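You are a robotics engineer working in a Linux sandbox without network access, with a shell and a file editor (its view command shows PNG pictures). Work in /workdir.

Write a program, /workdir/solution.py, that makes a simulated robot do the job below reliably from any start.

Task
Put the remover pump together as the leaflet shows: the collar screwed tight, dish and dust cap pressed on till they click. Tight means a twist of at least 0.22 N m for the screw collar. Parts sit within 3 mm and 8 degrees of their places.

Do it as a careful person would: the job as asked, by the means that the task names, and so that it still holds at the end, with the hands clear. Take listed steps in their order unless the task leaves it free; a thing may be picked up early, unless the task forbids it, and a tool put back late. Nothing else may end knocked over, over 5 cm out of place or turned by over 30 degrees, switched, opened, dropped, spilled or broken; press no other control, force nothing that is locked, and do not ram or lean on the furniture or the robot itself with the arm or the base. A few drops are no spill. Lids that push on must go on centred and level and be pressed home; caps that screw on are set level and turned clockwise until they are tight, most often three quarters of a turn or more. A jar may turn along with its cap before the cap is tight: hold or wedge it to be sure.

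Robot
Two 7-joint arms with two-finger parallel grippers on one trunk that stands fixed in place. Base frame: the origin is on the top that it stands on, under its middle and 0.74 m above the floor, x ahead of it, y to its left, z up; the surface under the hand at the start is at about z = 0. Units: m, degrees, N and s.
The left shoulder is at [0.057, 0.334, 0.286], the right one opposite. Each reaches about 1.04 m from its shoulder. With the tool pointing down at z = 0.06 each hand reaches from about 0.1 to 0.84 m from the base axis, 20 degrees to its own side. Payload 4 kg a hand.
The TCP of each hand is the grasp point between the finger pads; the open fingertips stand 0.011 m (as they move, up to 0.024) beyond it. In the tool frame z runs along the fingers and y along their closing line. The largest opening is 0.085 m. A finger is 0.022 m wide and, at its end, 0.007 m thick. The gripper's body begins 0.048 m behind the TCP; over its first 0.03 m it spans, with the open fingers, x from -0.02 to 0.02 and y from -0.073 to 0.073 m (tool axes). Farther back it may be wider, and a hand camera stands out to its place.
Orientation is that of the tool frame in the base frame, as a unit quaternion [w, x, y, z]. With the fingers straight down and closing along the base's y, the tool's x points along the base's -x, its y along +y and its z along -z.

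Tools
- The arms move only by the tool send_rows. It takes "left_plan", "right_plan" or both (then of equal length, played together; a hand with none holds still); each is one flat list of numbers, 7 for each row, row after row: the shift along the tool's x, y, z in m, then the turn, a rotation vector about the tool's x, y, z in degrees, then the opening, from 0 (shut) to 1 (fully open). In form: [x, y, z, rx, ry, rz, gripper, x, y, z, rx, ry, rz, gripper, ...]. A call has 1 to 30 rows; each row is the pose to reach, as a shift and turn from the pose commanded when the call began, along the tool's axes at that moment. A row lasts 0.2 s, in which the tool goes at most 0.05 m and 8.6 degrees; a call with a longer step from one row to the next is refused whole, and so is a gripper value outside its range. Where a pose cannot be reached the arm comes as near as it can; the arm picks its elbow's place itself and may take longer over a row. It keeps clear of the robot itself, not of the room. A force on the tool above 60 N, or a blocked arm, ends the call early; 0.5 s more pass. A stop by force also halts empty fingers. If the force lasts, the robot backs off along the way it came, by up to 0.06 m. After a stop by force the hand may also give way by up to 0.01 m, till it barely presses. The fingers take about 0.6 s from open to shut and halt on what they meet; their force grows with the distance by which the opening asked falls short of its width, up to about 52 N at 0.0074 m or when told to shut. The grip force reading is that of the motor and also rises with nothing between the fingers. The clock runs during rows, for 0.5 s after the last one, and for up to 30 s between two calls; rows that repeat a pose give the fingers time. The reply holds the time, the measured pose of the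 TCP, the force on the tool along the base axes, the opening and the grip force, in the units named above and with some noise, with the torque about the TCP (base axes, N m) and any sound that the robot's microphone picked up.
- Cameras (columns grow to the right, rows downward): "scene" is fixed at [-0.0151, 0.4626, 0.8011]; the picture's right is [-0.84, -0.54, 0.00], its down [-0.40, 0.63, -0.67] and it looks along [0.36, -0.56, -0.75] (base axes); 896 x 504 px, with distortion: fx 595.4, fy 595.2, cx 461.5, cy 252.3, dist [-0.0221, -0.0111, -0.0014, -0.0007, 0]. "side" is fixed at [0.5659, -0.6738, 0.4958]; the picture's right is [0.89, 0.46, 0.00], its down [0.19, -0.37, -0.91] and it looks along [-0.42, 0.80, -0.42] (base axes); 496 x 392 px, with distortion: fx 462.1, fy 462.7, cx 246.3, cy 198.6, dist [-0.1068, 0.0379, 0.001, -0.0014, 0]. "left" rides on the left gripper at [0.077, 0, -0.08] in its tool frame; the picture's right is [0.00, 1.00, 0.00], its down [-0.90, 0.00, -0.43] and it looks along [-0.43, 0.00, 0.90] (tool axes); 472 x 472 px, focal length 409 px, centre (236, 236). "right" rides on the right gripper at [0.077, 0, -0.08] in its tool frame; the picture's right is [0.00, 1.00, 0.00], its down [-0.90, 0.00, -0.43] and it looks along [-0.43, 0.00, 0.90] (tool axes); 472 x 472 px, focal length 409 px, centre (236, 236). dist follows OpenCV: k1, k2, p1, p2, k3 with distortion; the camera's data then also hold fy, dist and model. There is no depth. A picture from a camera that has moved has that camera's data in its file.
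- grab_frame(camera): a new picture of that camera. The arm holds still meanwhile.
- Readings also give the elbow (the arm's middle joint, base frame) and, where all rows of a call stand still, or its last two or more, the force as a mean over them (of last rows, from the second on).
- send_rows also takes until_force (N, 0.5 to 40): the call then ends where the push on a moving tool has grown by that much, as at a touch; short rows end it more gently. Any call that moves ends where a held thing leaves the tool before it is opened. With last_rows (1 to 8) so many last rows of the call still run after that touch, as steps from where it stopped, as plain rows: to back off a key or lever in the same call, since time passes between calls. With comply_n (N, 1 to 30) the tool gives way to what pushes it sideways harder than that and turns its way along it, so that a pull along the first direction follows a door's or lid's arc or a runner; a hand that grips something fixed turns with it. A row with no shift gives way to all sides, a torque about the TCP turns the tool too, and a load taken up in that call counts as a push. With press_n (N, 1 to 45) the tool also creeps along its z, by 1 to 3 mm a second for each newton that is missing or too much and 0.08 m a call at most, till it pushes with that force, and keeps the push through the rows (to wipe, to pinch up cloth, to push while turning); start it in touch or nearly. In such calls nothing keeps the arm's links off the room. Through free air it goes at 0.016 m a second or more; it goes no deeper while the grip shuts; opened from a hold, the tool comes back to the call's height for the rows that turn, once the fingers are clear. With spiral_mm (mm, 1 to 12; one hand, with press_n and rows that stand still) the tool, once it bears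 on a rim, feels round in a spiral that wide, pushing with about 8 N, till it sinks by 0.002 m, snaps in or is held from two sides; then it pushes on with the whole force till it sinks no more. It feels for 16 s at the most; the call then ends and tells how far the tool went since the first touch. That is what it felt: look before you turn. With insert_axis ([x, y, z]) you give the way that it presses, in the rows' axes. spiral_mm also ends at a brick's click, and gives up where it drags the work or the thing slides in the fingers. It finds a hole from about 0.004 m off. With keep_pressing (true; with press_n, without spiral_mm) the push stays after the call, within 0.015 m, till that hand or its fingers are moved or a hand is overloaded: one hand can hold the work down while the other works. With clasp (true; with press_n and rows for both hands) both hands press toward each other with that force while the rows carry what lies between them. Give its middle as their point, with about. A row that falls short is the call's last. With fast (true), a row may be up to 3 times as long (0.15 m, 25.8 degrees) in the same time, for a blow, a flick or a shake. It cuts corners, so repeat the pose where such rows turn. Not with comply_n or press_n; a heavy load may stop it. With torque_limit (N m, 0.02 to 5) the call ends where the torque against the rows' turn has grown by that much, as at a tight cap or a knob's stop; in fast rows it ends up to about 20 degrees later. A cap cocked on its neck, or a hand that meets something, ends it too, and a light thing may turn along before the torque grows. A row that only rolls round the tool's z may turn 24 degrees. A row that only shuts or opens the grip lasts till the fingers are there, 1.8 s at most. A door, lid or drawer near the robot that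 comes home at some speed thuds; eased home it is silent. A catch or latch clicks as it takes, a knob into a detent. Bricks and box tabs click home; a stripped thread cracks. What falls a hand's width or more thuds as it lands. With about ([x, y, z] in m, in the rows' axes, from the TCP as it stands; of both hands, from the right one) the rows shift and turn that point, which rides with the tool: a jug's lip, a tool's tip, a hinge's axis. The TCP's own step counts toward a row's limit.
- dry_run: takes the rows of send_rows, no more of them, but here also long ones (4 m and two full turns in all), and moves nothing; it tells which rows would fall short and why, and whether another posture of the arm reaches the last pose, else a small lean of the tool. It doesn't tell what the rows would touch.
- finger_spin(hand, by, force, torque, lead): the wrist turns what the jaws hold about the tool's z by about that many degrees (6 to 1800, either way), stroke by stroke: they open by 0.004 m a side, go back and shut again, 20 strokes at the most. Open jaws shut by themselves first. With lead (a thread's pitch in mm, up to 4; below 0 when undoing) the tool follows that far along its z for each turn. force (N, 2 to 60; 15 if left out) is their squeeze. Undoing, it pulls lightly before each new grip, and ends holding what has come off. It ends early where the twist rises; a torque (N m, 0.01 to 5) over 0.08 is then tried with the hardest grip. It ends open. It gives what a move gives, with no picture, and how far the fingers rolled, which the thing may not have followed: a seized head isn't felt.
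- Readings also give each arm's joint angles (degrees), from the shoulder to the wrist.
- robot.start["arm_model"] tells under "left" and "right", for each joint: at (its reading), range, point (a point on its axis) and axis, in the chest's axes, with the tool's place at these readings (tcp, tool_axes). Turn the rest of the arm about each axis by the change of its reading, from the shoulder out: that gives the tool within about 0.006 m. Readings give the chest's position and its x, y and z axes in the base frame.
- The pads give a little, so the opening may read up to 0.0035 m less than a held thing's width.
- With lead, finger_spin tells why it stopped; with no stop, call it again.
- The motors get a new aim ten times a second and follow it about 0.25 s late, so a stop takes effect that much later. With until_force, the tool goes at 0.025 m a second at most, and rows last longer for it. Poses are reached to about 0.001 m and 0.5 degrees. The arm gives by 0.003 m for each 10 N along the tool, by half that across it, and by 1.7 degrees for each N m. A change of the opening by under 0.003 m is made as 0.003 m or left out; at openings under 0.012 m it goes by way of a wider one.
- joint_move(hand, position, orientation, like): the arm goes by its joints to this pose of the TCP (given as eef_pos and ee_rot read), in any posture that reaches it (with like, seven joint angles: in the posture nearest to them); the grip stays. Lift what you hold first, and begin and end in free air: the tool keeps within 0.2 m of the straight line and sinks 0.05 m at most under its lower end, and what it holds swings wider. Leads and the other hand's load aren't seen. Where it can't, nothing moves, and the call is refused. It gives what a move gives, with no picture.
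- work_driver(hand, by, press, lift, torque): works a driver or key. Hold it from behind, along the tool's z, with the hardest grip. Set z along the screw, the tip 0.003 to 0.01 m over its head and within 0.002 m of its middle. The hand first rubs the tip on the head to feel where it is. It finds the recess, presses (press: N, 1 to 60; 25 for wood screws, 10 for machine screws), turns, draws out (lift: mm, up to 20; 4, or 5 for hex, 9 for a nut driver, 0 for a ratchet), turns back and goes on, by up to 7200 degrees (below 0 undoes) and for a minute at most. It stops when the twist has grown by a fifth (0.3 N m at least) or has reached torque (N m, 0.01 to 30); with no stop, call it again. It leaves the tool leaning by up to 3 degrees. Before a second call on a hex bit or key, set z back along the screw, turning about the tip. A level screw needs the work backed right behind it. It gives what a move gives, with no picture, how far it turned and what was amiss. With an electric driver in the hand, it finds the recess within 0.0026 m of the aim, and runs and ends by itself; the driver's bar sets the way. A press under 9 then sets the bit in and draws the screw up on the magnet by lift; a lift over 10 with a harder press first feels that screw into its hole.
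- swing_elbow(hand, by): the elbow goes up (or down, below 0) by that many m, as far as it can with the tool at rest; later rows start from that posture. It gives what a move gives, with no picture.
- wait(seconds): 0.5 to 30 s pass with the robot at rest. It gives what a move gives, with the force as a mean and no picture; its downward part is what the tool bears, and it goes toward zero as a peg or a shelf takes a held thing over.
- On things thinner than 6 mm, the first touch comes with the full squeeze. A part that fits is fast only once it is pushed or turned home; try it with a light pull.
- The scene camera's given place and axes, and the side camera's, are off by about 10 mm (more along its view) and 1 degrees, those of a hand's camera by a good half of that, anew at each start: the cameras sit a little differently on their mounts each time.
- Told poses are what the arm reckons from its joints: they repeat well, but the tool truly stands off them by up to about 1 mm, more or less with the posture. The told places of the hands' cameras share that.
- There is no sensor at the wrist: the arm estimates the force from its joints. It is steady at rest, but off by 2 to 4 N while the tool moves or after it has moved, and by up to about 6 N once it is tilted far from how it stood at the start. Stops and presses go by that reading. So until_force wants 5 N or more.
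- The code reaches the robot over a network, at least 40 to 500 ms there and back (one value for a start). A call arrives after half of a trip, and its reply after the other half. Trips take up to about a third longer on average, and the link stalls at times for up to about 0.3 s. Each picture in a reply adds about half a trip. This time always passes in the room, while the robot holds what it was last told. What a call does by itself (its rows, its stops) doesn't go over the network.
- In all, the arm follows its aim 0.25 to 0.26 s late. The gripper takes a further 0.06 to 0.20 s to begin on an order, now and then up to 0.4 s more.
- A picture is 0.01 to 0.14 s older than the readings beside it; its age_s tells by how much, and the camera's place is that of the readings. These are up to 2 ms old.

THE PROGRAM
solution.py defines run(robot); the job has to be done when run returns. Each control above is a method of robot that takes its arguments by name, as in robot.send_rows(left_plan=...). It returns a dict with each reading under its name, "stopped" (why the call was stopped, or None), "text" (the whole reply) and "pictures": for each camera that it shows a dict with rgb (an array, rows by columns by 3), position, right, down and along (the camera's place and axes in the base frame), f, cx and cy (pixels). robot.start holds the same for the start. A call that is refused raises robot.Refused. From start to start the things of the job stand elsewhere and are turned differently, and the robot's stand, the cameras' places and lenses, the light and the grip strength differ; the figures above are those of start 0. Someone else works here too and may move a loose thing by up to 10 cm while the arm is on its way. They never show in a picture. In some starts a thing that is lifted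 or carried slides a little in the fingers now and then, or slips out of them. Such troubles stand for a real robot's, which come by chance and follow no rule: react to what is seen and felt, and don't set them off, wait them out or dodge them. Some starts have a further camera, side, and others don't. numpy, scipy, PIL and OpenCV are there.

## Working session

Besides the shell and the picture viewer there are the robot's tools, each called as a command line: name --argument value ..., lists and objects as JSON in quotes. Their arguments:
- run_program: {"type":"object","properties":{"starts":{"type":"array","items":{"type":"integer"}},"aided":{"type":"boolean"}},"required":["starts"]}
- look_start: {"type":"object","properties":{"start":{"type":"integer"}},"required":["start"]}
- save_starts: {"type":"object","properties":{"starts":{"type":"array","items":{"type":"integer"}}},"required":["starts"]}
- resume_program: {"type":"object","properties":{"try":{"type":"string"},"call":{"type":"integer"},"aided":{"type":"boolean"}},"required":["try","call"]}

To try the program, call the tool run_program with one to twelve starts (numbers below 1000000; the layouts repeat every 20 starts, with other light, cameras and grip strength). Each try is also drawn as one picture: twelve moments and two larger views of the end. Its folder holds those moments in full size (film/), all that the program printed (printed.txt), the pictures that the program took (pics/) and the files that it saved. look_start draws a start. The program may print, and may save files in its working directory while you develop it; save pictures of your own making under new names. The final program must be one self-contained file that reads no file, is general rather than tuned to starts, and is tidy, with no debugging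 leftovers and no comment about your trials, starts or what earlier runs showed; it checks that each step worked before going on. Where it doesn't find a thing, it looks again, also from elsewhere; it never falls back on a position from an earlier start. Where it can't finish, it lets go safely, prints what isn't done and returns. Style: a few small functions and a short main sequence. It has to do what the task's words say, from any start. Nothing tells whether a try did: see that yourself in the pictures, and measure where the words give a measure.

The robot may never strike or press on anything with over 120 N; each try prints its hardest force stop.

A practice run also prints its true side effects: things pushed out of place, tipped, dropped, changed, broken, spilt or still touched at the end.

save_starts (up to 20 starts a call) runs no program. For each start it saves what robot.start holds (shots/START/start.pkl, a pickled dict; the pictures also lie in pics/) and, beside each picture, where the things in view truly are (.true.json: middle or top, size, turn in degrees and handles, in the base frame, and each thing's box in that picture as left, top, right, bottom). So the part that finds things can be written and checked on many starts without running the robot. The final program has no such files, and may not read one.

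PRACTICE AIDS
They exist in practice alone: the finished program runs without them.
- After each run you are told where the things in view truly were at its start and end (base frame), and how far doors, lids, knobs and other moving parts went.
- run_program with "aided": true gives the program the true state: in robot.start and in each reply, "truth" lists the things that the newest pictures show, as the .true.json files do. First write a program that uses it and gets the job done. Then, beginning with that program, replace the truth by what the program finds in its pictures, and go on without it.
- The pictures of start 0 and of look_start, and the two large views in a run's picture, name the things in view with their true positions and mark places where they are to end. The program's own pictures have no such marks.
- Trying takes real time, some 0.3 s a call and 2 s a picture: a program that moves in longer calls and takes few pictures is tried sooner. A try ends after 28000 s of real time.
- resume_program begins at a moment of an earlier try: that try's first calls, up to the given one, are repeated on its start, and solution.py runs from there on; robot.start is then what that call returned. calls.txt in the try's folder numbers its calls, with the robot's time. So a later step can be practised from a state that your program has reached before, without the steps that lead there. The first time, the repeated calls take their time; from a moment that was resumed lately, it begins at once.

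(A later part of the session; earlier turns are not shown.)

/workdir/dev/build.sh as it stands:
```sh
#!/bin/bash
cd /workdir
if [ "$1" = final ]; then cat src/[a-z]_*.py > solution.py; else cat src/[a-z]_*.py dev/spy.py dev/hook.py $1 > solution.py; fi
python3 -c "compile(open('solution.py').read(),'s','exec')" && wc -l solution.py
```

```bash
cd /workdir && dev/build.sh final && cmp solution.py keep/solution_048.py && sed -n 1,480p solution.py
```

```text
1325 solution.py
"""Puts the remover pump together: seal, barrel, spring, plunger, screw collar, dish and dust cap.

Things are found and measured by fitting models of their edges to the hand cameras' pictures. Each part is taken
from above, handed over first if it lies on its side, lined up with the bottle by sight and lowered by feel.
"""
import contextlib
import itertools
from collections import namedtuple

import cv2
import numpy as np
from scipy.spatial import cKDTree
from scipy.spatial.transform import Rotation

MM = 0.001
X, Y, Z = np.eye(3)


class Mishap(Exception):
    """Something did not go as planned, and the step is worth another try."""


class Slip(Mishap):
    """A part has left the fingers."""


# ---------------------------------------------------------------- poses (4 x 4 matrices)

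def unit(v):
    return np.asarray(v, float) / np.linalg.norm(v, axis=-1, keepdims=True)


def frame(place=(0, 0, 0), axes=np.eye(3)):
    pose = np.eye(4)
    pose[:3, :3], pose[:3, 3] = axes, place
    return pose


def turn(vector):
    """The pose that turns by a rotation vector in degrees."""
    return frame(axes=Rotation.from_rotvec(vector, degrees=True).as_matrix())


def turn_of(pose):
    return Rotation.from_matrix(pose[:3, :3]).as_rotvec(degrees=True)


def inverse(pose):
    return frame(-pose[:3, 3] @ pose[:3, :3], pose[:3, :3].T)


def carry(pose, points):
    return np.asarray(points) @ pose[:3, :3].T + pose[:3, 3]


def angle(a, b):
    return np.degrees(np.arccos(np.clip(unit(a) @ unit(b), -1, 1)))


def bearing(v):
    return np.degrees(np.arctan2(v[1], v[0]))


def swing(a, b):
    """The shortest turn that takes direction a to direction b."""
    normal = np.cross(a, b)
    return turn(angle(a, b) * unit(normal if np.linalg.norm(normal) > 1e-9 else np.cross(a, [.6, .7, .1])))


def is_flat(pose):
    return abs(pose[2, 2]) > .99999


def upright(pose, place):
    """The pose at another place, with its z swung up by the shortest way."""
    return frame(place) @ swing(pose[:3, 2], Z) @ frame(axes=pose[:3, :3])


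def downward(place, yaw=0, tilt=(0, 0, 0)):
    """A tool pose with the fingers pointing down, then turned by a yaw and tilted by a rotation vector."""
    return frame(place) @ turn(tilt) @ turn(Z * yaw) @ turn(Y * 180)


# ---------------------------------------------------------------- shapes

def circle(radius, height, spacing):
    a = np.linspace(0, 2 * np.pi, max(8, int(2 * np.pi * radius / spacing)), endpoint=False)
    return np.c_[radius * np.cos(a), radius * np.sin(a), height + 0 * a]


class Round:
    """A turned thing, given by sections of (radius, height) corners in mm. Its origin is the middle of its foot."""

    def __init__(self, *sections):
        self.sections = [np.array(section, float) for section in sections]
        self.sides = [side for s in self.sections for side in zip(s * MM, np.roll(s, -1, 0) * MM)]
        self.radius, self.height = np.vstack(self.sections).max(0) * MM
        self.solid = np.zeros((560, 120), np.uint8)
        for section in self.sections:
            cv2.fillPoly(self.solid, [np.int32((section + (0, 2)) * 4)], 1)
        self.solid = cv2.erode(self.solid, np.ones((3, 3), np.uint8))
        self.skin = np.vstack([circle(*place, 4 * MM) for a, b in self.sides if a[0] + b[0] > 0
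                               for place in np.linspace(a, b, 2 * int(np.linalg.norm(b - a) / .004) + 3)[1::2]])

    def hides(self, points, eye):
        ray = points + np.cumsum(np.linspace(.5, 3.5, 60))[:, None, None] * MM * unit(eye - points)
        radius = np.minimum(np.hypot(ray[..., 0], ray[..., 1]) * 4000, 119)
        return self.solid[np.int32(np.clip(ray[..., 2] * 4000 + 8, 0, 559) + .5), np.int32(radius + .5)].any(0)

    def edges(self, eye, spacing):
        """Points and tangents of the rims and flanks that are seen from the eye."""
        far, towards = np.hypot(eye[0], eye[1]) + 1e-9, np.arctan2(eye[1], eye[0])
        points, tangents = [], []
        for (r0, h0), (r1, h1) in self.sides:
            if r0 > 0:
                points.append(circle(r0, h0, spacing))
                tangents.append(unit(np.cross(Z, points[-1])))
            count = int((h1 - h0) / spacing)
            cosine = (r0 + (r1 - r0) / (h1 - h0) * (eye[2] - h0)) / far if count > 0 else 1
            for a in (towards + np.arccos(cosine), towards - np.arccos(cosine)) if abs(cosine) < 1 else ():
                ends = np.array([[r * np.cos(a), r * np.sin(a), h] for r, h in ((r0, h0), (r1, h1))])
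                points.append(np.linspace(*ends, 2 * count + 1)[1::2])
                tangents.append(np.tile(unit(ends[1] - ends[0]), (count, 1)))
        points, tangents = np.vstack(points), np.vstack(tangents)
        seen = ~self.hides(points, eye)
        return points[seen], tangents[seen]


def behind(boxes, points, eye):
    """Which points are hidden from the eye by boxes (low and high corner)."""
    reach = (boxes[:, :, None] - eye) / (points - eye + 1e-9)
    return (np.maximum(reach.min(1).max(2), 0) < np.minimum(reach.max(1).min(2), 1)).any(0)


class Lines:
    """A thing that is known by some of its edges, given as polylines in mm, and by the boxes that block the view."""

    def __init__(self, *polylines, boxes=()):
        self.segments = [np.array(pair) * MM for line in polylines for pair in zip(line, line[1:])]
        self.boxes = np.reshape(boxes, (-1, 2, 3)) * MM

    def hides(self, points, eye):
        return behind(self.boxes, points, eye)

    def edges(self, eye, spacing):
        runs = [np.linspace(a, b, 2 * int(np.linalg.norm(b - a) / spacing / 2) + 3)[1::2] for a, b in self.segments]
        return np.vstack(runs), np.vstack([np.tile(unit(b - a), (len(run), 1)) for run, (a, b) in zip(runs, self.segments)])


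def oblong(x, y, z, half_x, half_y):
    return [(x + i * half_x, y + j * half_y, z) for i, j in ((1, 1), (1, -1), (-1, -1), (-1, 1), (1, 1))]


def block(low, high, spacing):
    """Points that fill a box, given in mm."""
    steps = [np.linspace(a, b, int(np.ceil((b - a) / spacing)) + 1) for a, b in zip(low, high)]
    return np.array(list(itertools.product(*steps))) * MM


def gripper_boxes(width):
    """The fingers, their links, the body and the camera as boxes (low and high corner) in the tool frame."""
    tip, pad = fingertip(width) / MM, width / 2 / MM
    finger = [[(-11, pad, tip - 38), (11, pad + 8, tip)], [(-11, pad + 6, tip - 45), (11, pad + 16, tip - 18)],
              [(-14, pad + 6, tip - 60), (14, pad + 31, tip - 34)], [(-20, min(pad, 12), -200), (20, pad + 31, tip - 42)]]
    body = [[(-20, -68, -200), (20, 68, -48)], [(-55, -48, -370), (48, 48, -72)], [(30, -25, -200), (100, 25, -64)]]
    return np.sort(np.vstack([finger, np.array(finger) * (1, -1, 1), body]), axis=1) * MM


def gripper_points(width, steps):
    low, high = gripper_boxes(width).transpose(1, 0, 2)
    shares = np.indices([steps + 1] * 3).reshape(3, 1, -1).T / steps
    return (low + shares * (high - low)).reshape(-1, 3)


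def gaps(tool, width, points):
    """How far each of the gripper's boxes stays from the points; below zero where they reach into it."""
    boxes, local = np.float32(gripper_boxes(width))[..., None], np.float32(carry(inverse(tool), points).T).copy()
    beyond = np.maximum(boxes[:, 0] - local, local - boxes[:, 1])
    return (np.linalg.norm(np.maximum(beyond, 0), axis=1) + np.minimum(beyond.max(1), 0)).min(1, initial=1)


def fingertip(width):
    """How far the fingertips stand beyond the TCP at an opening."""
    return np.sqrt(.057 ** 2 - (width / 2 - .0055) ** 2) - .0326


BOTTLE = Round([(0, 0), (26, 0), (27, 1.3), (27, 55.8), (18.2, 61), (19, 77.8), (12.2, 77.8), (12.2, 81), (10.8, 81),
                (10.8, 58), (0, 58)])
SEAL = Round([(13.6, 0), (18.4, 0), (18.4, 4), (13.6, 4)])
BARREL = Round([(0, 0), (2.4, 0), (2.5, 38.6), (10.3, 46), (10.3, 75), (18, 75), (18, 77.7), (10.3, 77.7), (10.2, 87.2),
                (8.5, 87.2), (7.7, 55), (0, 55)])
SPRING = Round([(5.3, 0), *((6.6, height) for height in np.linspace(0, 28, 9)), (5.3, 28)])
PLUNGER = Round([(0, 0), (7, .5), (7.1, 9.2), (3.9, 9.2), (3.9, 30), (2.8, 32), (0, 32)])
COLLAR = Round([(20, 0), (23.4, 0), (23.5, 20.8), (21.1, 21.1), (20.3, 30.8), (4.4, 30.8), (4.6, 28.5), (20, 28.5)])
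DISH = Round([(0, 7), (5.2, 0), (19.5, 0), (19.5, 15), (18.1, 15), (0, 9)])
CAP = Round([(22, 0), (24, 0), (24, 38.2), (22.6, 40), (0, 40), (0, 38), (22, 38)])

# The work board with its holders and the seal's bar, about its middle; the leaflet, about the middle of its lower edge.
BOARD = Lines(oblong(0, 0, 10, 86, 226), oblong(40, 94.6, 74, 15, 15.2), oblong(40, 174.7, 18, 14, 14),
              boxes=[((26, 80.6, 10), (54, 108.6, 73))])
BOARD_LEVELS = (((0, 0), (90, 230), 10), ((-40, 90), (7, 22), 18))
BOARD_SOLID = np.vstack([block((25, 79, 10), (55, 110, 74), 5), block((26, 161, 10), (54, 189, 18), 5),
                         Lines(oblong(0, 0, 5, 90, 230), oblong(-40, 90, 11, 7, 22)).edges(None, 4 * MM)[0]])
LEAFLET = Lines([(65, -210, 113), (0, -210, 0), (0, 210, 0), (65, 210, 113)],
                *([(3, y, 5), (65, y, 113)] for y in (-123, -41, 41, 123)))
LEAFLET_SOLID = carry(turn(Y * 30), block((0, -220, 0), (0, 220, 306), 8))


# ---------------------------------------------------------------- measuring in pictures

# How many pixels away an edge is sought, in each round of a fit.
FAR_OFF = (5, 4, 3, 2, 2, 1.5)
CLOSE_UP = (16, 8, 5, 3, 2, 2, 1.5)


def sample(image, pixels):
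    return cv2.remap(image, np.float32(pixels), None, cv2.INTER_LINEAR, borderMode=cv2.BORDER_REPLICATE)


def doubled(directions):
    """Directions with their angle doubled, so that an edge reads the same from both of its sides."""
    x, y = directions[..., 0], directions[..., 1]
    return np.stack([x * x - y * y, 2 * x * y], -1)


class View:
    """A hand camera's picture. The mount corrects the camera's told pose and is shared by all of its views."""

    def __init__(self, picture, mount, tool, width):
        self.lab = cv2.cvtColor(cv2.GaussianBlur(picture["rgb"].astype(np.float32) / 255, (0, 0), .6), cv2.COLOR_RGB2Lab)
        self.tint = self.lab - np.median(self.lab[self.lab[..., 0] >= np.percentile(self.lab[..., 0], 80)], 0)
        axes = Rotation.from_matrix(np.c_[picture["right"], picture["down"], picture["along"]]).as_matrix()
        self.told, self.mount, self.tool = frame(picture["position"], axes), mount, tool
        self.focal, self.centre = picture["f"], np.array([picture["cx"], picture["cy"]]) - .5
        self.fingers = gripper_boxes(width)[:8] + np.array([[-MM], [MM]]) / 2
        slopes = np.stack(np.gradient(self.lab, axis=(1, 0)), -1)
        energy = cv2.GaussianBlur((slopes ** 2).sum((2, 3)), (0, 0), .8)
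        self.grain = cv2.GaussianBlur(doubled(slopes).sum(2), (0, 0), .8) / (energy[..., None] + 5)

    @property
    def pose(self):
        return self.told @ self.mount

    def project(self, points):
        local = carry(inverse(self.pose), points)
        return local[..., :2] / np.maximum(local[..., 2:], MM) * self.focal + self.centre

    def shows(self, points):
        """Which points are inside the picture and not behind the fingers."""
        hidden = behind(self.fingers, carry(inverse(self.tool), points), carry(inverse(self.tool), self.pose[:3, 3]))
        return (np.abs(self.project(points) - self.centre) < self.centre - 4).all(1) & ~hidden

    def outline(self, shape, pose, others=()):
        """A thing's edges that neither it nor the others hide: places, pixels and normals in the picture."""
        eye = self.pose[:3, 3]
        points, tangents = shape.edges(carry(inverse(pose), eye), 2 * MM)
        points, ahead = carry(pose, points), carry(pose, points + tangents * 1e-4)
        seen = self.shows(points)
        for other, where in others:
            seen &= ~other.hides(carry(inverse(where), points), carry(inverse(where), eye))
        seen &= np.abs((unit(points - eye) * unit(ahead - points)).sum(1)) < .8
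        pixels = self.project(points[seen])
        along = self.project(ahead[seen]) - pixels + 1e-12
        return points[seen], pixels, unit(along[:, ::-1] * (1, -1))

    def edge_match(self, pixels, normals):
        return (sample(self.grain, pixels[None])[0] * doubled(normals)).sum(1)

    def nearest_edges(self, pixels, normals, reach):
        """How far along each normal the likeliest edge lies (pixels), and its strength from 0 to 1."""
        offsets = np.arange(-reach - 1.5, reach + 1.6, .5)
        grid, side = pixels[:, None] + offsets[:, None] * normals[:, None], normals[:, None, ::-1] * (1, -1)
        colours = sum(sample(self.lab, grid + k * side) for k in (-1, 0, 1)) / 3
        slope = np.linalg.norm(colours[:, 3:] - colours[:, :-3], axis=2)
        before, here, after, offsets = slope[:, :-2], slope[:, 1:-1], slope[:, 2:], offsets[1:-4] + .75
        strength = np.where((here >= before) & (here > after), here ** 2 / (here ** 2 + 16), 0)
        pick = np.arange(len(pixels)), (strength * np.exp(-(offsets / reach) ** 2)).argmax(1)
        fine = .25 * (after - before)[pick] / np.maximum((2 * here - before - after)[pick], 1e-6)
        return offsets[pick[1]] + np.clip(fine, -.25, .25), strength[pick]

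    def best_shift(self, pixels, normals, reach):
        """Like nearest_edges, for the one shift in the picture that suits the whole outline best."""
        shifts = np.mgrid[-reach:reach + 1:2, -reach:reach + 1:2].reshape(2, -1).T
        match = (sample(cv2.GaussianBlur(self.grain, (0, 0), 1.2), pixels + shifts[:, None]) * doubled(normals)).sum(2)
        best = (match.mean(1) * np.exp(-(shifts ** 2).sum(1) / reach ** 2 / 4)).argmax()
        return normals @ shifts[best], np.maximum(match[best], 0)

    def sensitivity(self, points, normals):
        """Pixels along each normal for each metre that its point moves."""
        local = carry(inverse(self.pose), points)
        rate = np.c_[normals, -(normals * local[:, :2]).sum(1) / local[:, 2]] * self.focal / local[:, 2:]
        return rate @ self.pose[:3, :3].T


def nudged(pose, step, pivot):
    """The pose after a small shift and a turn (radians) about a pivot."""
    return frame(pivot + step[:3]) @ turn(np.degrees(step[3:])) @ frame(-pivot) @ pose


def play(sideways, upward, tilt, yaw=1e-3):
    """How far a fit may move a thing, in mm and degrees."""
    return np.r_[np.array([sideways, sideways, upward]) * MM, np.radians([tilt, tilt, yaw])] + 1e-7


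def fit(things, views, reaches=FAR_OFF, mount=None):
    """Move things (shape, pose, play), and a camera's mount if given, till their edges meet those that are seen."""
    size = 6 * len(things) + 6
    freedom = np.concatenate([thing[2] for thing in things] + [play(6, 6, 1, 1) if mount is not None else play(0, 0, 0, 0)])
    placed, moved = [thing[:2] for thing in things], np.zeros(size)
    for reach in reaches:
        rows, misses, weights = [np.zeros((0, size))], [[]], [[]]
        for (k, (shape, pose)), view in itertools.product(enumerate(placed), views):
            points, pixels, normals = view.outline(shape, pose, placed[:k] + placed[k + 1:])
            if len(points) > 5:
                miss, strength = (view.best_shift if reach > 8 else view.nearest_edges)(pixels, normals, reach)
                rate, camera = view.sensitivity(points, normals), view.pose
                row = np.zeros((len(points), size))
                row[:, 6 * k:6 * k + 6] = np.c_[rate, np.cross(points - middle(shape, pose), rate)]
                row[:, -6:] = -np.c_[rate @ camera[:3, :3], np.cross(points - camera[:3, 3], rate) @ camera[:3, :3]]
                rows.append(row), misses.append(miss), weights.append(strength)
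        rows, misses, weights, step = np.vstack(rows), np.concatenate(misses), np.concatenate(weights), np.zeros(size)
        for scale in (reach, reach / 2, reach / 3, reach / 4):
            trust = weights / (1 + ((misses - rows @ step) / scale) ** 2) ** 2 / 4
            step = np.linalg.solve(rows.T * trust @ rows + np.diag(freedom ** -2.), rows.T * trust @ misses - moved / freedom ** 2)
        moved += step
        placed = [(shape, nudged(pose, step[6 * k:6 * k + 6], middle(shape, pose))) for k, (shape, pose) in enumerate(placed)]
        if mount is not None:
            mount[:] = mount @ nudged(np.eye(4), step[-6:], np.zeros(3))
    return [pose for _, pose in placed]


def middle(shape, pose):
    return carry(pose, Z * getattr(shape, "height", 0) / 2)


def reversed_pose(shape, pose):
    return pose @ frame(Z * shape.height) @ turn(Y * 180)


def matches(shape, pose, views, others=()):
    """For each point of a thing's outline, how well the picture has an edge there."""
    found = [np.zeros(20)]
    for view in views:
        _, pixels, normals = view.outline(shape, pose, others)
        if len(pixels):
            found.append(view.edge_match(pixels, normals))
    return np.concatenate(found)


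def agreement(shape, pose, views, others=()):
    """How well a thing's edges are borne out by the pictures, from 0 to 1."""
    return matches(shape, pose, views, others).mean()


def colour_share(shape, pose, views, colour, others=()):
    """How much of a thing's surface has a colour, where nothing hides it."""
    skin, found = carry(pose, shape.skin[::3]), [0]
    for view in views:
        seen = view.shows(skin)
        for other, where in ((shape, pose), *others):
            seen &= ~other.hides(carry(inverse(where), skin), carry(inverse(where), view.pose[:3, 3]))
        found += list(sample(np.float32(colour(view)), view.project(skin)[None])[0, seen])
    return np.mean(found)


def end_up(shape, pose, views, proof):
    """A pose that stands on either end: upside down if the edges that only the underside has agree better than proof."""
    down, up = sorted((pose, reversed_pose(shape, pose)), key=lambda way: way[2, 2])
    found = [0, 0, 0]
    for view in views:
        _, pixels, normals = view.outline(shape, down)
        own = cKDTree(view.outline(shape, up)[1]).query(pixels)[0] > 4
        if own.any():
            found += list(view.edge_match(pixels[own], normals[own]))
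    return down if np.mean(found) > proof else up


def evidence(thing, other, views):
    """Above zero where the pictures are explained better by a thing together with another than by the other alone."""
    own, rest, alone = matches(*thing, views, [other]), matches(*other, views, [thing]), matches(*other, views)
    return ((own - .3).sum() + (rest - .3).sum() - (alone - .3).sum()) / len(own)


# ---------------------------------------------------------------- searching the table

def plain(view):
    return np.ones(view.lab.shape[:2])


def green(view):
    return view.tint[..., 1] < -4.5


def pink(view):
    return view.tint[..., 1] > 15


def dark(view):
    return view.tint[..., 0] < -1.4 * view.lab[..., 0]


def glinting(view):
    """Where light and dark alternate closely."""
    light, box = view.lab[..., 0], np.ones((5, 5))
    ripple = cv2.morphologyEx(light, cv2.MORPH_CLOSE, box) - cv2.morphologyEx(light, cv2.MORPH_OPEN, box)
    return cv2.GaussianBlur(ripple, (0, 0), 1.5) > .08 * (cv2.GaussianBlur(light, (0, 0), 8) + 20)


def blue(view):
    """Small blue patches."""
    mask = np.uint8(view.tint[..., 2] < -14)
    return mask > cv2.dilate(cv2.erode(mask, np.ones((21, 21))), np.ones((45, 45)))


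class Chart:
    """The edges near a colour that several views from above agree on, as maps of the table at each height."""
    CELL, CORNER, SIZE, BORDER = 2 * MM, np.array([.07, -.5]), np.array([270, 500]), 130
    PLACES = CORNER + np.moveaxis(np.indices(SIZE), 0, -1) * CELL

    def __init__(self, views, colour=plain, blur=1.3):
        self.views, self.levels, self.fields = views, {}, []
        for view in views:
            size = view.lab.shape[1::-1]
            pixels = np.mgrid[2:size[0]:4, 2:size[1]:4].T
            rays = np.dstack([(pixels - view.centre) / view.focal, np.ones(pixels.shape[:2])])
            clear = cv2.resize(np.float32(view.shows(carry(view.pose, rays.reshape(-1, 3)))).reshape(rays.shape[:2]), size)
            near = cv2.dilate(np.float32(colour(view)), np.ones((5, 5)))
            grain = cv2.GaussianBlur(view.grain * near[..., None], (0, 0), blur) * clear[..., None]
            c, s = doubled(unit(view.pose[:2, 0]))
            self.fields.append(np.float32(np.dstack([grain @ [c, s], grain @ [s, -c], clear])))

    def level(self, k):
        """Two maps of edge direction, 4 k mm above the table."""
        if k not in self.levels:
            cells = np.array([[1, 1], [3, 1], [3, 3], [1, 3]]) * self.SIZE / 4
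            corners, total = np.c_[self.CORNER + cells * self.CELL, np.full(4, 4 * k * MM)], 0
            for view, field in zip(self.views, self.fields):
                warp = cv2.getPerspectiveTransform(np.float32(view.project(corners)), np.float32(cells[:, ::-1]))
                total = total + cv2.warpPerspective(field, warp, self.SIZE[::-1].tolist())
            self.levels[k] = [np.pad(total[..., c] / (total[..., 2] + .5), self.BORDER) for c in (0, 1)]
        return self.levels[k]

    def shifted(self, layer, point):
        """What a bordered map holds under a point of a thing, for each place of that thing."""
        i, j = round(point[0] / self.CELL) + self.BORDER, round(point[1] / self.CELL) + self.BORDER
        return layer[i:i + self.SIZE[0], j:j + self.SIZE[1]]

    def relief(self, floor, points):
        """A bordered map of the heights that a thing could rest on."""
        heights, cells = np.float32(floor(self.PLACES)), np.int32((points[:, :2] - self.CORNER) / self.CELL + .5)
        inside = ((cells >= 0) & (cells < self.SIZE)).all(1)
        np.maximum.at(heights, tuple(cells[inside].T), points[inside, 2])
        return np.pad(cv2.erode(cv2.dilate(heights, np.ones((5, 5))), np.ones((7, 7))), self.BORDER)

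    def score(self, shape, rest, relief):
        """How well a thing that rests this way matches at each place; zero where it would float or sink in."""
        points, tangents = shape.edges(carry(inverse(rest), Z * .4), 3 * MM)
        weights, score = -doubled(tangents @ rest[:3, :3].T), np.zeros(self.SIZE, np.float32)
        for point, pair in zip(carry(rest, points), weights / (np.linalg.norm(weights, axis=1).sum() + 5)):
            for layer, weight in zip(self.level(round(point[2] / 4 / MM)), pair):
                cv2.scaleAdd(self.shifted(layer, point), weight, score, score)
        if relief is None:
            return score
        skin = carry(rest, shape.skin)
        low = skin[np.argsort(skin[:, 2])[:len(skin) // 2]]
        lift = np.max([self.shifted(relief, point) - float(point[2]) for point in low[::len(low) // 24]], 0)
        return score * (np.abs(lift) < 4 * MM)

    def candidates(self, shape, rests, relief=None):
        """Poses of a thing at different places, the likeliest first."""
        best, which = np.zeros(self.SIZE, np.float32), np.zeros(self.SIZE, int)
        for k, rest in enumerate(rests):
            score = self.score(shape, rest, relief)
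            which[score > best], best = k, np.maximum(best, score)
        peaks = sorted(zip(*np.nonzero((best == cv2.dilate(best, np.ones((7, 7)))) & (best > 0))), key=lambda cell: -best[cell])
        return (frame([*self.PLACES[cell], 0]) @ rests[which[cell]] for cell in peaks)


def resting(shape, tilt, floors):
    """Poses of a thing about the origin, tilted in all directions, with its lowest point on each floor."""
```

```bash
cd /workdir && sed -n 481,900p solution.py
```

```text
    lever = shape.height / 2 * np.sin(np.radians(tilt)) + shape.radius * (.2 if 0 < tilt < 180 else 0)
    yaws = np.linspace(0, 360, int(8 * np.sqrt(lever / MM)) + 1, endpoint=False)
    poses = [turn(Z * yaw) @ turn(Y * tilt) @ frame(-Z * shape.height / 2) for yaw in yaws]
    return [frame(Z * (floor - carry(pose, shape.skin)[:, 2].min())) @ pose for pose in poses for floor in floors]


def distinctness(shape, pose, views, others):
    """A thing's agreement, marked down where a pattern runs on to both sides of it."""
    def beside(way):
        return min(agreement(shape, pose @ frame(sign * 1.25 * way), views, others) for sign in (1, -1))
    across = 2 * shape.radius
    pattern = max(0, beside(Y * across), beside(X * across if abs(pose[2, 2]) > .7 else Z * shape.height))
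    return agreement(shape, pose, views, others) - pattern / 2


# ---------------------------------------------------------------- the hands

FULL_WIDTH = 0.085
REST_JOINTS = [-50, 8, 0, 90, 0, 80, 70]
GIVE = 0.3 * MM       # how far the arm yields along the tool for each newton
SPLAY = 0.06 * MM     # and how far that moves the tool away from its shoulder


class Hand:
    """One arm. Its aim is the pose last commanded; held is the pose of its load in the tool frame.

    It is threaded from when a finger goes through a ring till that ring is known to be off it.
    """

    def __init__(self, robot, name):
        self.robot, self.name, self.readings, self.side = robot, name, dict(robot.start), 1 if name == "left" else -1
        self.shoulder, self.rest = np.array([.057, self.side * .334, .286]), downward([.3, self.side * .62, .34], self.side * 160)
        self.aim, self.opening, self.mount = self.pose, FULL_WIDTH, np.eye(4)
        self.load = self.held = self.grip = None
        self.snapped = self.calibrated = self.missed = self.threaded = False

    def reading(self, key):
        return np.array(self.readings[f"{self.name}_{key}"])

    @property
    def pose(self):
        return frame(self.reading("eef_pos"), Rotation.from_quat(np.roll(self.reading("ee_rot"), -1)).as_matrix())

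    @property
    def width(self):
        return float(self.reading("grip_width"))

    def look(self):
        return View(self.robot.grab_frame(camera=self.name)["pictures"][self.name], self.mount, self.pose, self.width)

    def wrist(self, pose):
        """From the shoulder to the wrist."""
        return carry(pose, -.31 * Z) - self.shoulder

    def posture(self, pose):
        """A pose's tilt, its yaw within the wrist's range, and how far that is wound from the middle of the range."""
        tilt, centre = swing(-Z, pose[:3, 2]), bearing(self.wrist(pose)) + self.side * 145
        wound = (turn_of(inverse(tilt) @ pose @ turn(Y * 180))[2] - centre + 180) % 360 - 180
        return turn_of(tilt), centre + wound, wound

    def strain(self, pose):
        """A cost that rises as a pose nears the arm's limits, or is a long turn away."""
        span, (_, yaw, wound) = np.linalg.norm(self.wrist(pose)), self.posture(pose)
        excess = np.array([(.36 - span) / .04, (span - .62) / .025, (abs(wound) - 100) / 14])
        return (np.maximum(excess, 0) ** 2).sum() + abs(yaw - self.posture(self.aim)[1]) / 300

    def path(self, goals, stride, sweep):
        """Poses on straight lines through the goals, turning the way that the wrist allows."""
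        marks, poses = [np.hstack([pose[:3, 3], *self.posture(pose)[:2]]) for pose in (self.aim, *goals)], []
        for start, end in zip(marks, marks[1:]):
            way = end - start
            count = max(np.linalg.norm(way[:3]) / stride, (np.linalg.norm(way[3:6]) + abs(way[6])) / sweep)
            poses += [downward(s[:3], s[6], s[3:6]) for s in np.linspace(start, end, int(np.ceil(count)) + 1)[1:]]
        return poses or [goals[-1]]

    def plan(self, poses):
        """The rows that lead through the poses."""
        rows, last = [], np.zeros(3)
        for step in inverse(self.aim) @ np.array(poses):
            vector = turn_of(step)
            last = vector - 360 * unit(vector) if np.linalg.norm(vector - last) > 200 else vector
            rows += [*step[:3, 3], *last, self.opening / FULL_WIDTH]
        return {self.name + "_plan": [float(number) for number in rows]}

    def reaches(self, *goals):
        return "would fall short" not in self.robot.dry_run(**self.plan(self.path(goals, .2, 40)))["text"]

    def send(self, poses, **options):
        """One call of rows. Tells whether it ran to its end, and keeps the aim in step with the measured pose."""
        self.readings = self.robot.send_rows(**self.plan(poses), **options)
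        self.snapped |= "snap" in self.readings["text"] or "click" in self.readings["text"]
        miss, far = inverse(poses[-1]) @ self.pose, np.linalg.norm((poses[-1] - self.aim)[:3, 3])
        arrived = not self.readings["stopped"] and np.linalg.norm(miss[:3, 3]) < .004 + far / 100 and np.linalg.norm(turn_of(miss)) < 3
        self.aim = poses[-1] @ frame(min(.3 + 2 * far, 1) * miss[:3, 3]) @ turn(.3 * turn_of(miss)) if arrived else self.pose
        return arrived

    def move(self, *goals, stride=.04, **options):
        poses = self.path(goals, stride, 8.2)
        arrived = all(self.send(poses[k:k + 20], **options) for k in range(0, len(poses), 20))
        if self.load and self.reading("grip_force") < 1:
            self.load.pose = None
            self.load = None
            raise Slip("it slipped out of the fingers")
        return arrived

    def go(self, *goals):
        if not self.move(*goals):
            raise Mishap("the arm was stopped on its way")

    def feel(self, goal):
        """Go slowly till something is touched, and tell whether it was."""
        return not self.move(goal, stride=2.5 * MM, until_force=5)

    def set_jaws(self, opening):
        self.opening = min(max(opening, 0), FULL_WIDTH)
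        self.send([self.aim] * 4)

    def roll(self, by, step, **options):
        """Turn about the tool's z, clockwise seen from above."""
        return self.send([self.aim @ turn(Z * a) for a in np.linspace(0, by, int(abs(by) / step) + 2)[1:]], **options)

    def press(self, force):
        """Build up a push along the tool, drawing in against the arm's splay."""
        inward = -unit(self.wrist(self.aim) * (1, 1, 0)) * SPLAY * max(force - self.reading("force")[2], 0)
        self.send([frame(inward * min(k / 4, 1)) @ self.aim for k in range(1, 10)], press_n=force)

    def ease(self):
        """Take a push off again."""
        way = unit(self.wrist(self.aim) * (1, 1, 0)) * SPLAY + Z * GIVE
        for _ in range(4):
            if self.readings["stopped"] or self.reading("force")[2] < 5:
                break
            self.send([frame(way * self.reading("force")[2] * share) @ self.aim for share in (.5, 1, 1)])
        self.aim = self.pose

    def is_wound_up(self):
        first, second = self.reading("joint angles")[:2]
        return abs(first) > 110 or second < -20

    def unfold(self):
        """Rise and go by the joints to the resting place, in the posture that all else starts from."""
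        for height in (.37, .45, .53):
            self.move(frame(Z * max(height - self.aim[2, 3], 0)) @ self.aim)
            with contextlib.suppress(self.robot.Refused):
                self.readings = self.robot.joint_move(
                    hand=self.name, position=self.rest[:3, 3].tolist(), like=REST_JOINTS,
                    orientation=np.roll(Rotation.from_matrix(self.rest[:3, :3]).as_quat(), 1).tolist())
                self.aim = self.pose
                break
        self.move(self.rest)


# ---------------------------------------------------------------- the scene

# A way to hold a part, in mm and degrees: the pitch of the tool (0 from the top, 90 from the side, 180 from the foot),
# the height of the pads on the part, its width there, how far the fingertips reach past, and the offset from its axis.
Grip = namedtuple("Grip", "pitch height width depth offset", defaults=(5, 0))
Option = namedtuple("Option", "cost hand tool opening grip held", defaults=(None, None))

HEADINGS = [turn(Z * yaw) for yaw in np.arange(-30, 31, 1.5)]
UNDERSIDE_PROOF = {COLLAR: .25, DISH: .42, CAP: .08}
MARGINS = np.array([7, 9, 12, 14] * 2 + [20] * 3) * MM


class Thing:
    """Something that rests at one of some tilts. Its pose is None while unknown; sure is the agreement that proves it."""

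    def __init__(self, name, shape, colour=plain, tilts=(0,), sure=.3, solid=None):
        self.name, self.shape, self.colour, self.tilts, self.sure, self.solid = name, shape, colour, tilts, sure, solid
        self.pose, self.not_at, self.bare = None, [], shape

    def points(self):
        return carry(self.pose, self.shape.skin if self.solid is None else self.solid)

    def freedom(self, pose):
        """How far a fit may move it: what stands flat stays flat."""
        if self.solid is not None:
            return play(6, 0, 0, 2)
        return play(4, .3, 0) if is_flat(pose) else play(4, 2, 6, 6)


class Part(Thing):
    """Heights are those of its foot over the bottle's foot: where it lands, where it is home, and where it is now."""

    def __init__(self, name, shape, colour, tilts, grips, lands, seat, squeeze=4, slack=12, push=0, finish=None, sure=.3):
        super().__init__(name, shape, colour, tilts, sure)
        self.grips, self.push, self.finish = grips, push, finish
        self.lands, self.seat, self.squeeze, self.slack = np.array([lands, seat, squeeze, slack]) * MM
        self.height, self.fast, self.checked, self.handled = None, False, False, False
        self.tries, self.pushes, self.drags, self.failed_grasps = 0, 0, 0, []

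    def is_home(self):
        return self.checked and (self.finish is None or self.fast and self.height < self.seat + 2 * MM)


class Scene:
    """What is known of the table, and how the hands move over it."""

    def __init__(self, robot, parts):
        self.hands, self.parts, self.surveys = (Hand(robot, "left"), Hand(robot, "right")), parts, 0
        self.hand = None
        self.board = Thing("work board", BOARD, solid=BOARD_SOLID)
        self.leaflet = Thing("leaflet", LEAFLET, solid=LEAFLET_SOLID, sure=.25)
        self.bottle = Thing("bottle", BOTTLE, green)

    def floor(self, points):
        """The height of the table, the board or the bar under each point."""
        local, height = (points[..., :2] - self.board.pose[:2, 3]) @ self.board.pose[:2, :2] / MM, 0
        for centre, half, level in BOARD_LEVELS:
            height = np.where((np.abs(local - centre) < half).all(-1), level * MM, height)
        return height

    def dip(self, tool, *widths):
        """How far the fingers would reach into the floor, at any of the openings."""
        points = carry(tool, np.vstack([gripper_points(width, 3) for width in widths]))
        return max((self.floor(points) - points[:, 2]).max(), 0)

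    def things(self):
        """All that stands by itself, the easiest to tell apart first."""
        loose = [part for part in self.parts if part.height is None and all(hand.load is not part for hand in self.hands)]
        return [self.board, self.bottle, self.leaflet, *sorted(loose, key=lambda part: (part.colour in (plain, glinting), -len(part.shape.skin)))]

    def known(self, *but):
        return [thing for thing in self.things() if thing.pose is not None and thing not in but]

    def others(self, but):
        return [(thing.shape, thing.pose) for thing in self.known(but)]

    def obstacles(self, *but):
        return np.vstack([thing.points() for thing in self.known(*but)])

    def stack(self, but=None):
        """The shape of the bottle with the parts that are on it."""
        return Round(*BOTTLE.sections, *(section + (0, part.height / MM) for part in self.parts
                                         if part.height is not None and part is not but for section in part.shape.sections))

    # -- seeing

    def refined(self, thing, pose, views, reaches):
        """A thing's pose fitted to the pictures. One that seems to lean a little is also tried standing flat."""
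        guesses, centre = [pose], middle(thing.shape, pose)
        if pose[2, 2] > .8 and not is_flat(pose):
            guesses.append(upright(pose, [*centre[:2], self.floor(centre)]))
        poses = [fit([(thing.shape, guess, thing.freedom(guess))], views, reaches)[0] for guess in guesses]
        favour = .03 if reaches is FAR_OFF or angle(poses[0][:3, 2], Z) < 10 else -.05
        return max(poses, key=lambda found: agreement(thing.shape, found, views, self.others(thing)) + favour * is_flat(found))

    def measure(self, thing, views, reaches=CLOSE_UP):
        """Refine the pose of a thing that is in view, or forget it if the pictures don't bear it out."""
        if len(matches(thing.shape, thing.pose, views, self.others(thing))) > 45:
            thing.pose = self.refined(thing, thing.pose, views, reaches)
            if agreement(thing.shape, thing.pose, views, self.others(thing)) < thing.sure / (1 if thing in self.things() else 2):
                thing.not_at.append(thing.pose[:3, 3])
                thing.pose = None
        return thing.pose is not None

    def merit(self, thing, pose, views):
        """How likely a loose thing lies like this: by its edges, its colour, the room there and the way to the board."""
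        coloured = colour_share(thing.bare, pose, views, thing.colour, [(thing.shape, pose)])
        taken = (cKDTree(self.obstacles()).query(carry(pose, thing.shape.skin))[0] < 2.5 * MM).mean()
        outside = np.maximum(np.abs(carry(inverse(self.board.pose), pose[:3, 3])[:2]) - (.2, .32), 0)
        doubts = sum(np.linalg.norm(place - pose[:3, 3]) < .015 for place in thing.not_at)
        odds = min(coloured / .8, 1) ** 2 * np.clip(1.2 - 2 * taken, 0, 1) * np.exp(-outside.sum() / .2)
        return distinctness(thing.shape, pose, views, self.others(thing)) * odds * .75 ** doubts * (1.06 if is_flat(pose) else 1)

    def guesses(self, thing, chart):
        """The likeliest poses of a thing: on the table in each way that it rests and, once handled, on the bottle."""
        if thing.solid is not None:
            poses = itertools.chain([] if thing.pose is None else [thing.pose], chart.candidates(thing.shape, HEADINGS))
            yield from itertools.islice((pose for pose in poses if thing is self.board or (pose - self.board.pose)[0, 3] > .11), 5)
            return
        relief, floors = chart.relief(self.floor, self.obstacles()), (0, .01, .018) if thing.shape is SEAL else (0, .01)
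        for tilt in thing.tilts:
            yield from itertools.islice(chart.candidates(thing.shape, resting(thing.shape, tilt, floors), relief), 3)
        for tilt in (3, 16) if thing in self.parts and thing.handled and self.bottle.pose is not None else ():
            poses = chart.candidates(thing.shape, resting(thing.shape, tilt, self.bottle.pose[2, 3] + thing.lands + np.array([0, .004])))
            yield from itertools.islice((pose for pose in poses if np.hypot(*(pose - self.bottle.pose)[:2, 3]) < .025), 1)

    def search(self, thing, views):
        """Find a thing anywhere that is not taken up by the others."""
        colour = thing.colour if thing.bare is thing.shape else plain
        chart = Chart([view for view in views if view.pose[2, 2] < -.98], colour, 1.3 if thing.solid is None else 3)
        poses = [self.refined(thing, pose, views, FAR_OFF) for pose in self.guesses(thing, chart)]
        merits = [self.merit(thing, pose, views) if thing.solid is None else agreement(thing.shape, pose, views) for pose in poses]
        thing.pose = poses[np.argmax(merits)] if max(merits, default=0) > thing.sure / 2 else None
        if thing.shape in UNDERSIDE_PROOF and thing.pose is not None and abs(thing.pose[2, 2]) > .8:
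            thing.pose = end_up(thing.shape, thing.pose, chart.views, UNDERSIDE_PROOF[thing.shape])

    def calibrate(self, hand, views):
        """Correct a camera's mount, so that its views of the board and the bottle agree with each other."""
        board = next(Chart(views[:3], plain, 3).candidates(BOARD, HEADINGS), None)
        bottle = next(Chart(views[:3], green, 3).candidates(BOTTLE, [frame(Z * .01)]), None)
        if board is None or bottle is None:
            raise Mishap("the bottle is not to be seen on the board")
        things, fits = [(BOARD, board, play(10, 0, 0, 3)), (BOTTLE, bottle, play(10, 0, 0))], []
        for depth in (-14, -7, 0, 7):
            hand.mount[:] = frame(Z * depth * MM)
            poses = fit(things, views, (30, 14, 6, 4, 3, 2, 2, 1.5), hand.mount)
            fits.append((agreement(BOARD, poses[0], views) + agreement(BOTTLE, poses[1], views), hand.mount.copy(), *poses))
        total, hand.mount[:], self.board.pose, self.bottle.pose = max(fits, key=lambda found: found[0])
        hand.calibrated = total > .8
        if not hand.calibrated:
            raise Mishap("the pictures of the board and the bottle do not agree")

    def overhead(self, hand, spots):
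        """Pictures straight down, from spots given for the left hand."""
        self.use(hand)
        views = []
        for x, y in spots:
            self.travel(hand, downward([x, hand.side * y, .265], hand.side * 90, X * hand.side * -25.5))
            if hand.load is None and hand.opening < FULL_WIDTH:
                hand.set_jaws(FULL_WIDTH)
            views.append(hand.look())
        return views

    def survey(self):
        """Look the table over with both hands, each time from other spots, and bring all poses up to date."""
        shift, seen = np.array([(0, 0), (-.04, -.05), (.06, -.03), (0, .05)][self.surveys % 4]), {}
        fresh = [hand for hand in self.hands if not hand.calibrated]
        self.surveys += 1
        for hand in self.hands:
            seen[hand] = self.overhead(hand, np.array([(.31, .37), (.34, .24), (.30, .11)]) + shift)
            if hand in fresh:
                for x, yaw in ((.27, 0), (.34, 180)):
                    hand.go(downward([x, hand.side * .05, .2], hand.side * yaw))
                    seen[hand].append(hand.look())
                self.calibrate(hand, seen[hand])
        self.update(sum(seen.values(), []))
        for hand in fresh:
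            fit([(thing.shape, thing.pose, thing.freedom(thing.pose)) for thing in self.known()], seen[hand], mount=hand.mount)

    def update(self, views):
        """Measure what is still in its place and search for the rest. The board's long edges could hide a shift."""
        self.search(self.board, views)
        if self.board.pose is None:
            raise Mishap("the work board is not to be seen")
        for thing in self.known(self.board):
            self.measure(thing, views, FAR_OFF)
        for thing in self.things():
            if thing.pose is None:
                self.search(thing, views)

    # -- moving

    def route(self, hand, goal):
        """The way to a goal, with the fingers and their load passing over everything."""
        hang = np.linalg.norm(carry(hand.held, hand.load.shape.skin), axis=1).max() if hand.load else 0
        height = max(.16, self.bottle.shape.height + .03 + max(hang, .025))
        return [frame(Z * max(height - pose[2, 3], 0)) @ pose for pose in (hand.aim, goal)] + [goal]

    def travel(self, hand, goal):
        hand.go(*self.route(hand, goal))

    def park(self, hand):
        if not hand.move(*self.route(hand, hand.rest)) or np.abs(hand.reading("joint angles") - REST_JOINTS).max() > 55:
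            hand.unfold()

    def use(self, hand):
        """Give the table to one hand, or to none."""
        if self.hand not in (None, hand):
            self.park(self.hand)
        self.hand = hand

    def limber_up(self):
        if self.hand.is_wound_up():
            self.park(self.hand)

    def best(self, options, obstacles, back):
        """The option with the most room and the least strain that its arm can reach, coming in along the tool."""
        def cost(option):
            hand, tool = option.hand, option.tool
            x, y, z = carry(inverse(tool), obstacles).T
            near = obstacles[(np.abs(x - .02) < .1) & (np.abs(y) < .09) & (z < .04)]
            crowding = (np.maximum(3 - 3 * gaps(tool, option.opening, near) / MARGINS, 0) ** 3).sum()
            return option.cost + crowding + hand.strain(tool) + hand.strain(tool @ frame(-Z * back)) / 2
        costs = np.array([cost(option) for option in options])
        for _ in options[:40]:
            option = options[costs.argmin()]
            if not any(hand.load for hand in self.hands):
                self.use(option.hand)
            if option.hand.reaches(*self.route(option.hand, option.tool @ frame(-Z * back)), option.tool):
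                return option
            likeness = np.exp(-np.array([((other.tool - option.tool) ** 2).sum() for other in options]) / .15)
            costs += np.array([other.hand is option.hand for other in options]) * (.5 + (10 + costs.min()) * likeness)
        raise Mishap("no hand can reach there")


# ---------------------------------------------------------------- taking a part

def grasps(part, hand, grips):
    """The ways in which a hand could take a part where it is now."""
    axis = part.pose[:3, 2]
    pose = frame(part.pose[:3, 3]) @ turn(Z * bearing(axis)) @ turn(Y * angle(axis, Z))
    ends = [pose, reversed_pose(part.shape, pose)] if part.shape in (SEAL, SPRING) else [pose]
    for grip, lean, sign in itertools.product(grips, range(-36, 37, 12), (1, -1)):
        pads = frame(np.array([0, grip.offset, grip.height]) * MM) @ turn(Y * (180 + sign * grip.pitch + lean))
        held = inverse(pads @ frame(Z * (grip.depth * MM - fingertip(grip.width * MM))))
        opening = grip.width * MM + part.slack
        if (sign > 0 or grip.pitch == 90) and gaps(inverse(held), opening, part.shape.skin).min() > .6 * MM:
            for end, roll in itertools.product(ends, range(0, 360, 15)):
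                cost = (lean / 15) ** 2 + 6 * part.grips.index(grip)
                yield Option(cost, hand, end @ turn(Z * roll) @ inverse(held), opening, grip, held)


def sound(hand):
    """Feel for the floor along the tool, and come down again to just above it."""
    start = hand.aim
    hand.feel(start @ frame(Z * 5 * MM))
    depth = min((inverse(start) @ hand.pose)[2, 3] - .9 * MM, 1.5 * MM)
    hand.move(start @ frame(Z * (depth - 8 * MM)), start @ frame(Z * depth), stride=3 * MM)


def take(scene, part, option, back):
    """Come in along the tool, correcting the grasp by two looks, and close the fingers on the part."""
    hand, hover, views = option.hand, option.tool @ frame(-Z * back), []
    hand.opening, width, grasp = option.opening, option.grip.width * MM, inverse(part.pose) @ option.tool
    scene.travel(hand, hover)
    try:
        for distance in (.045, 0):
            views, before = views + [hand.look()], part.pose
```

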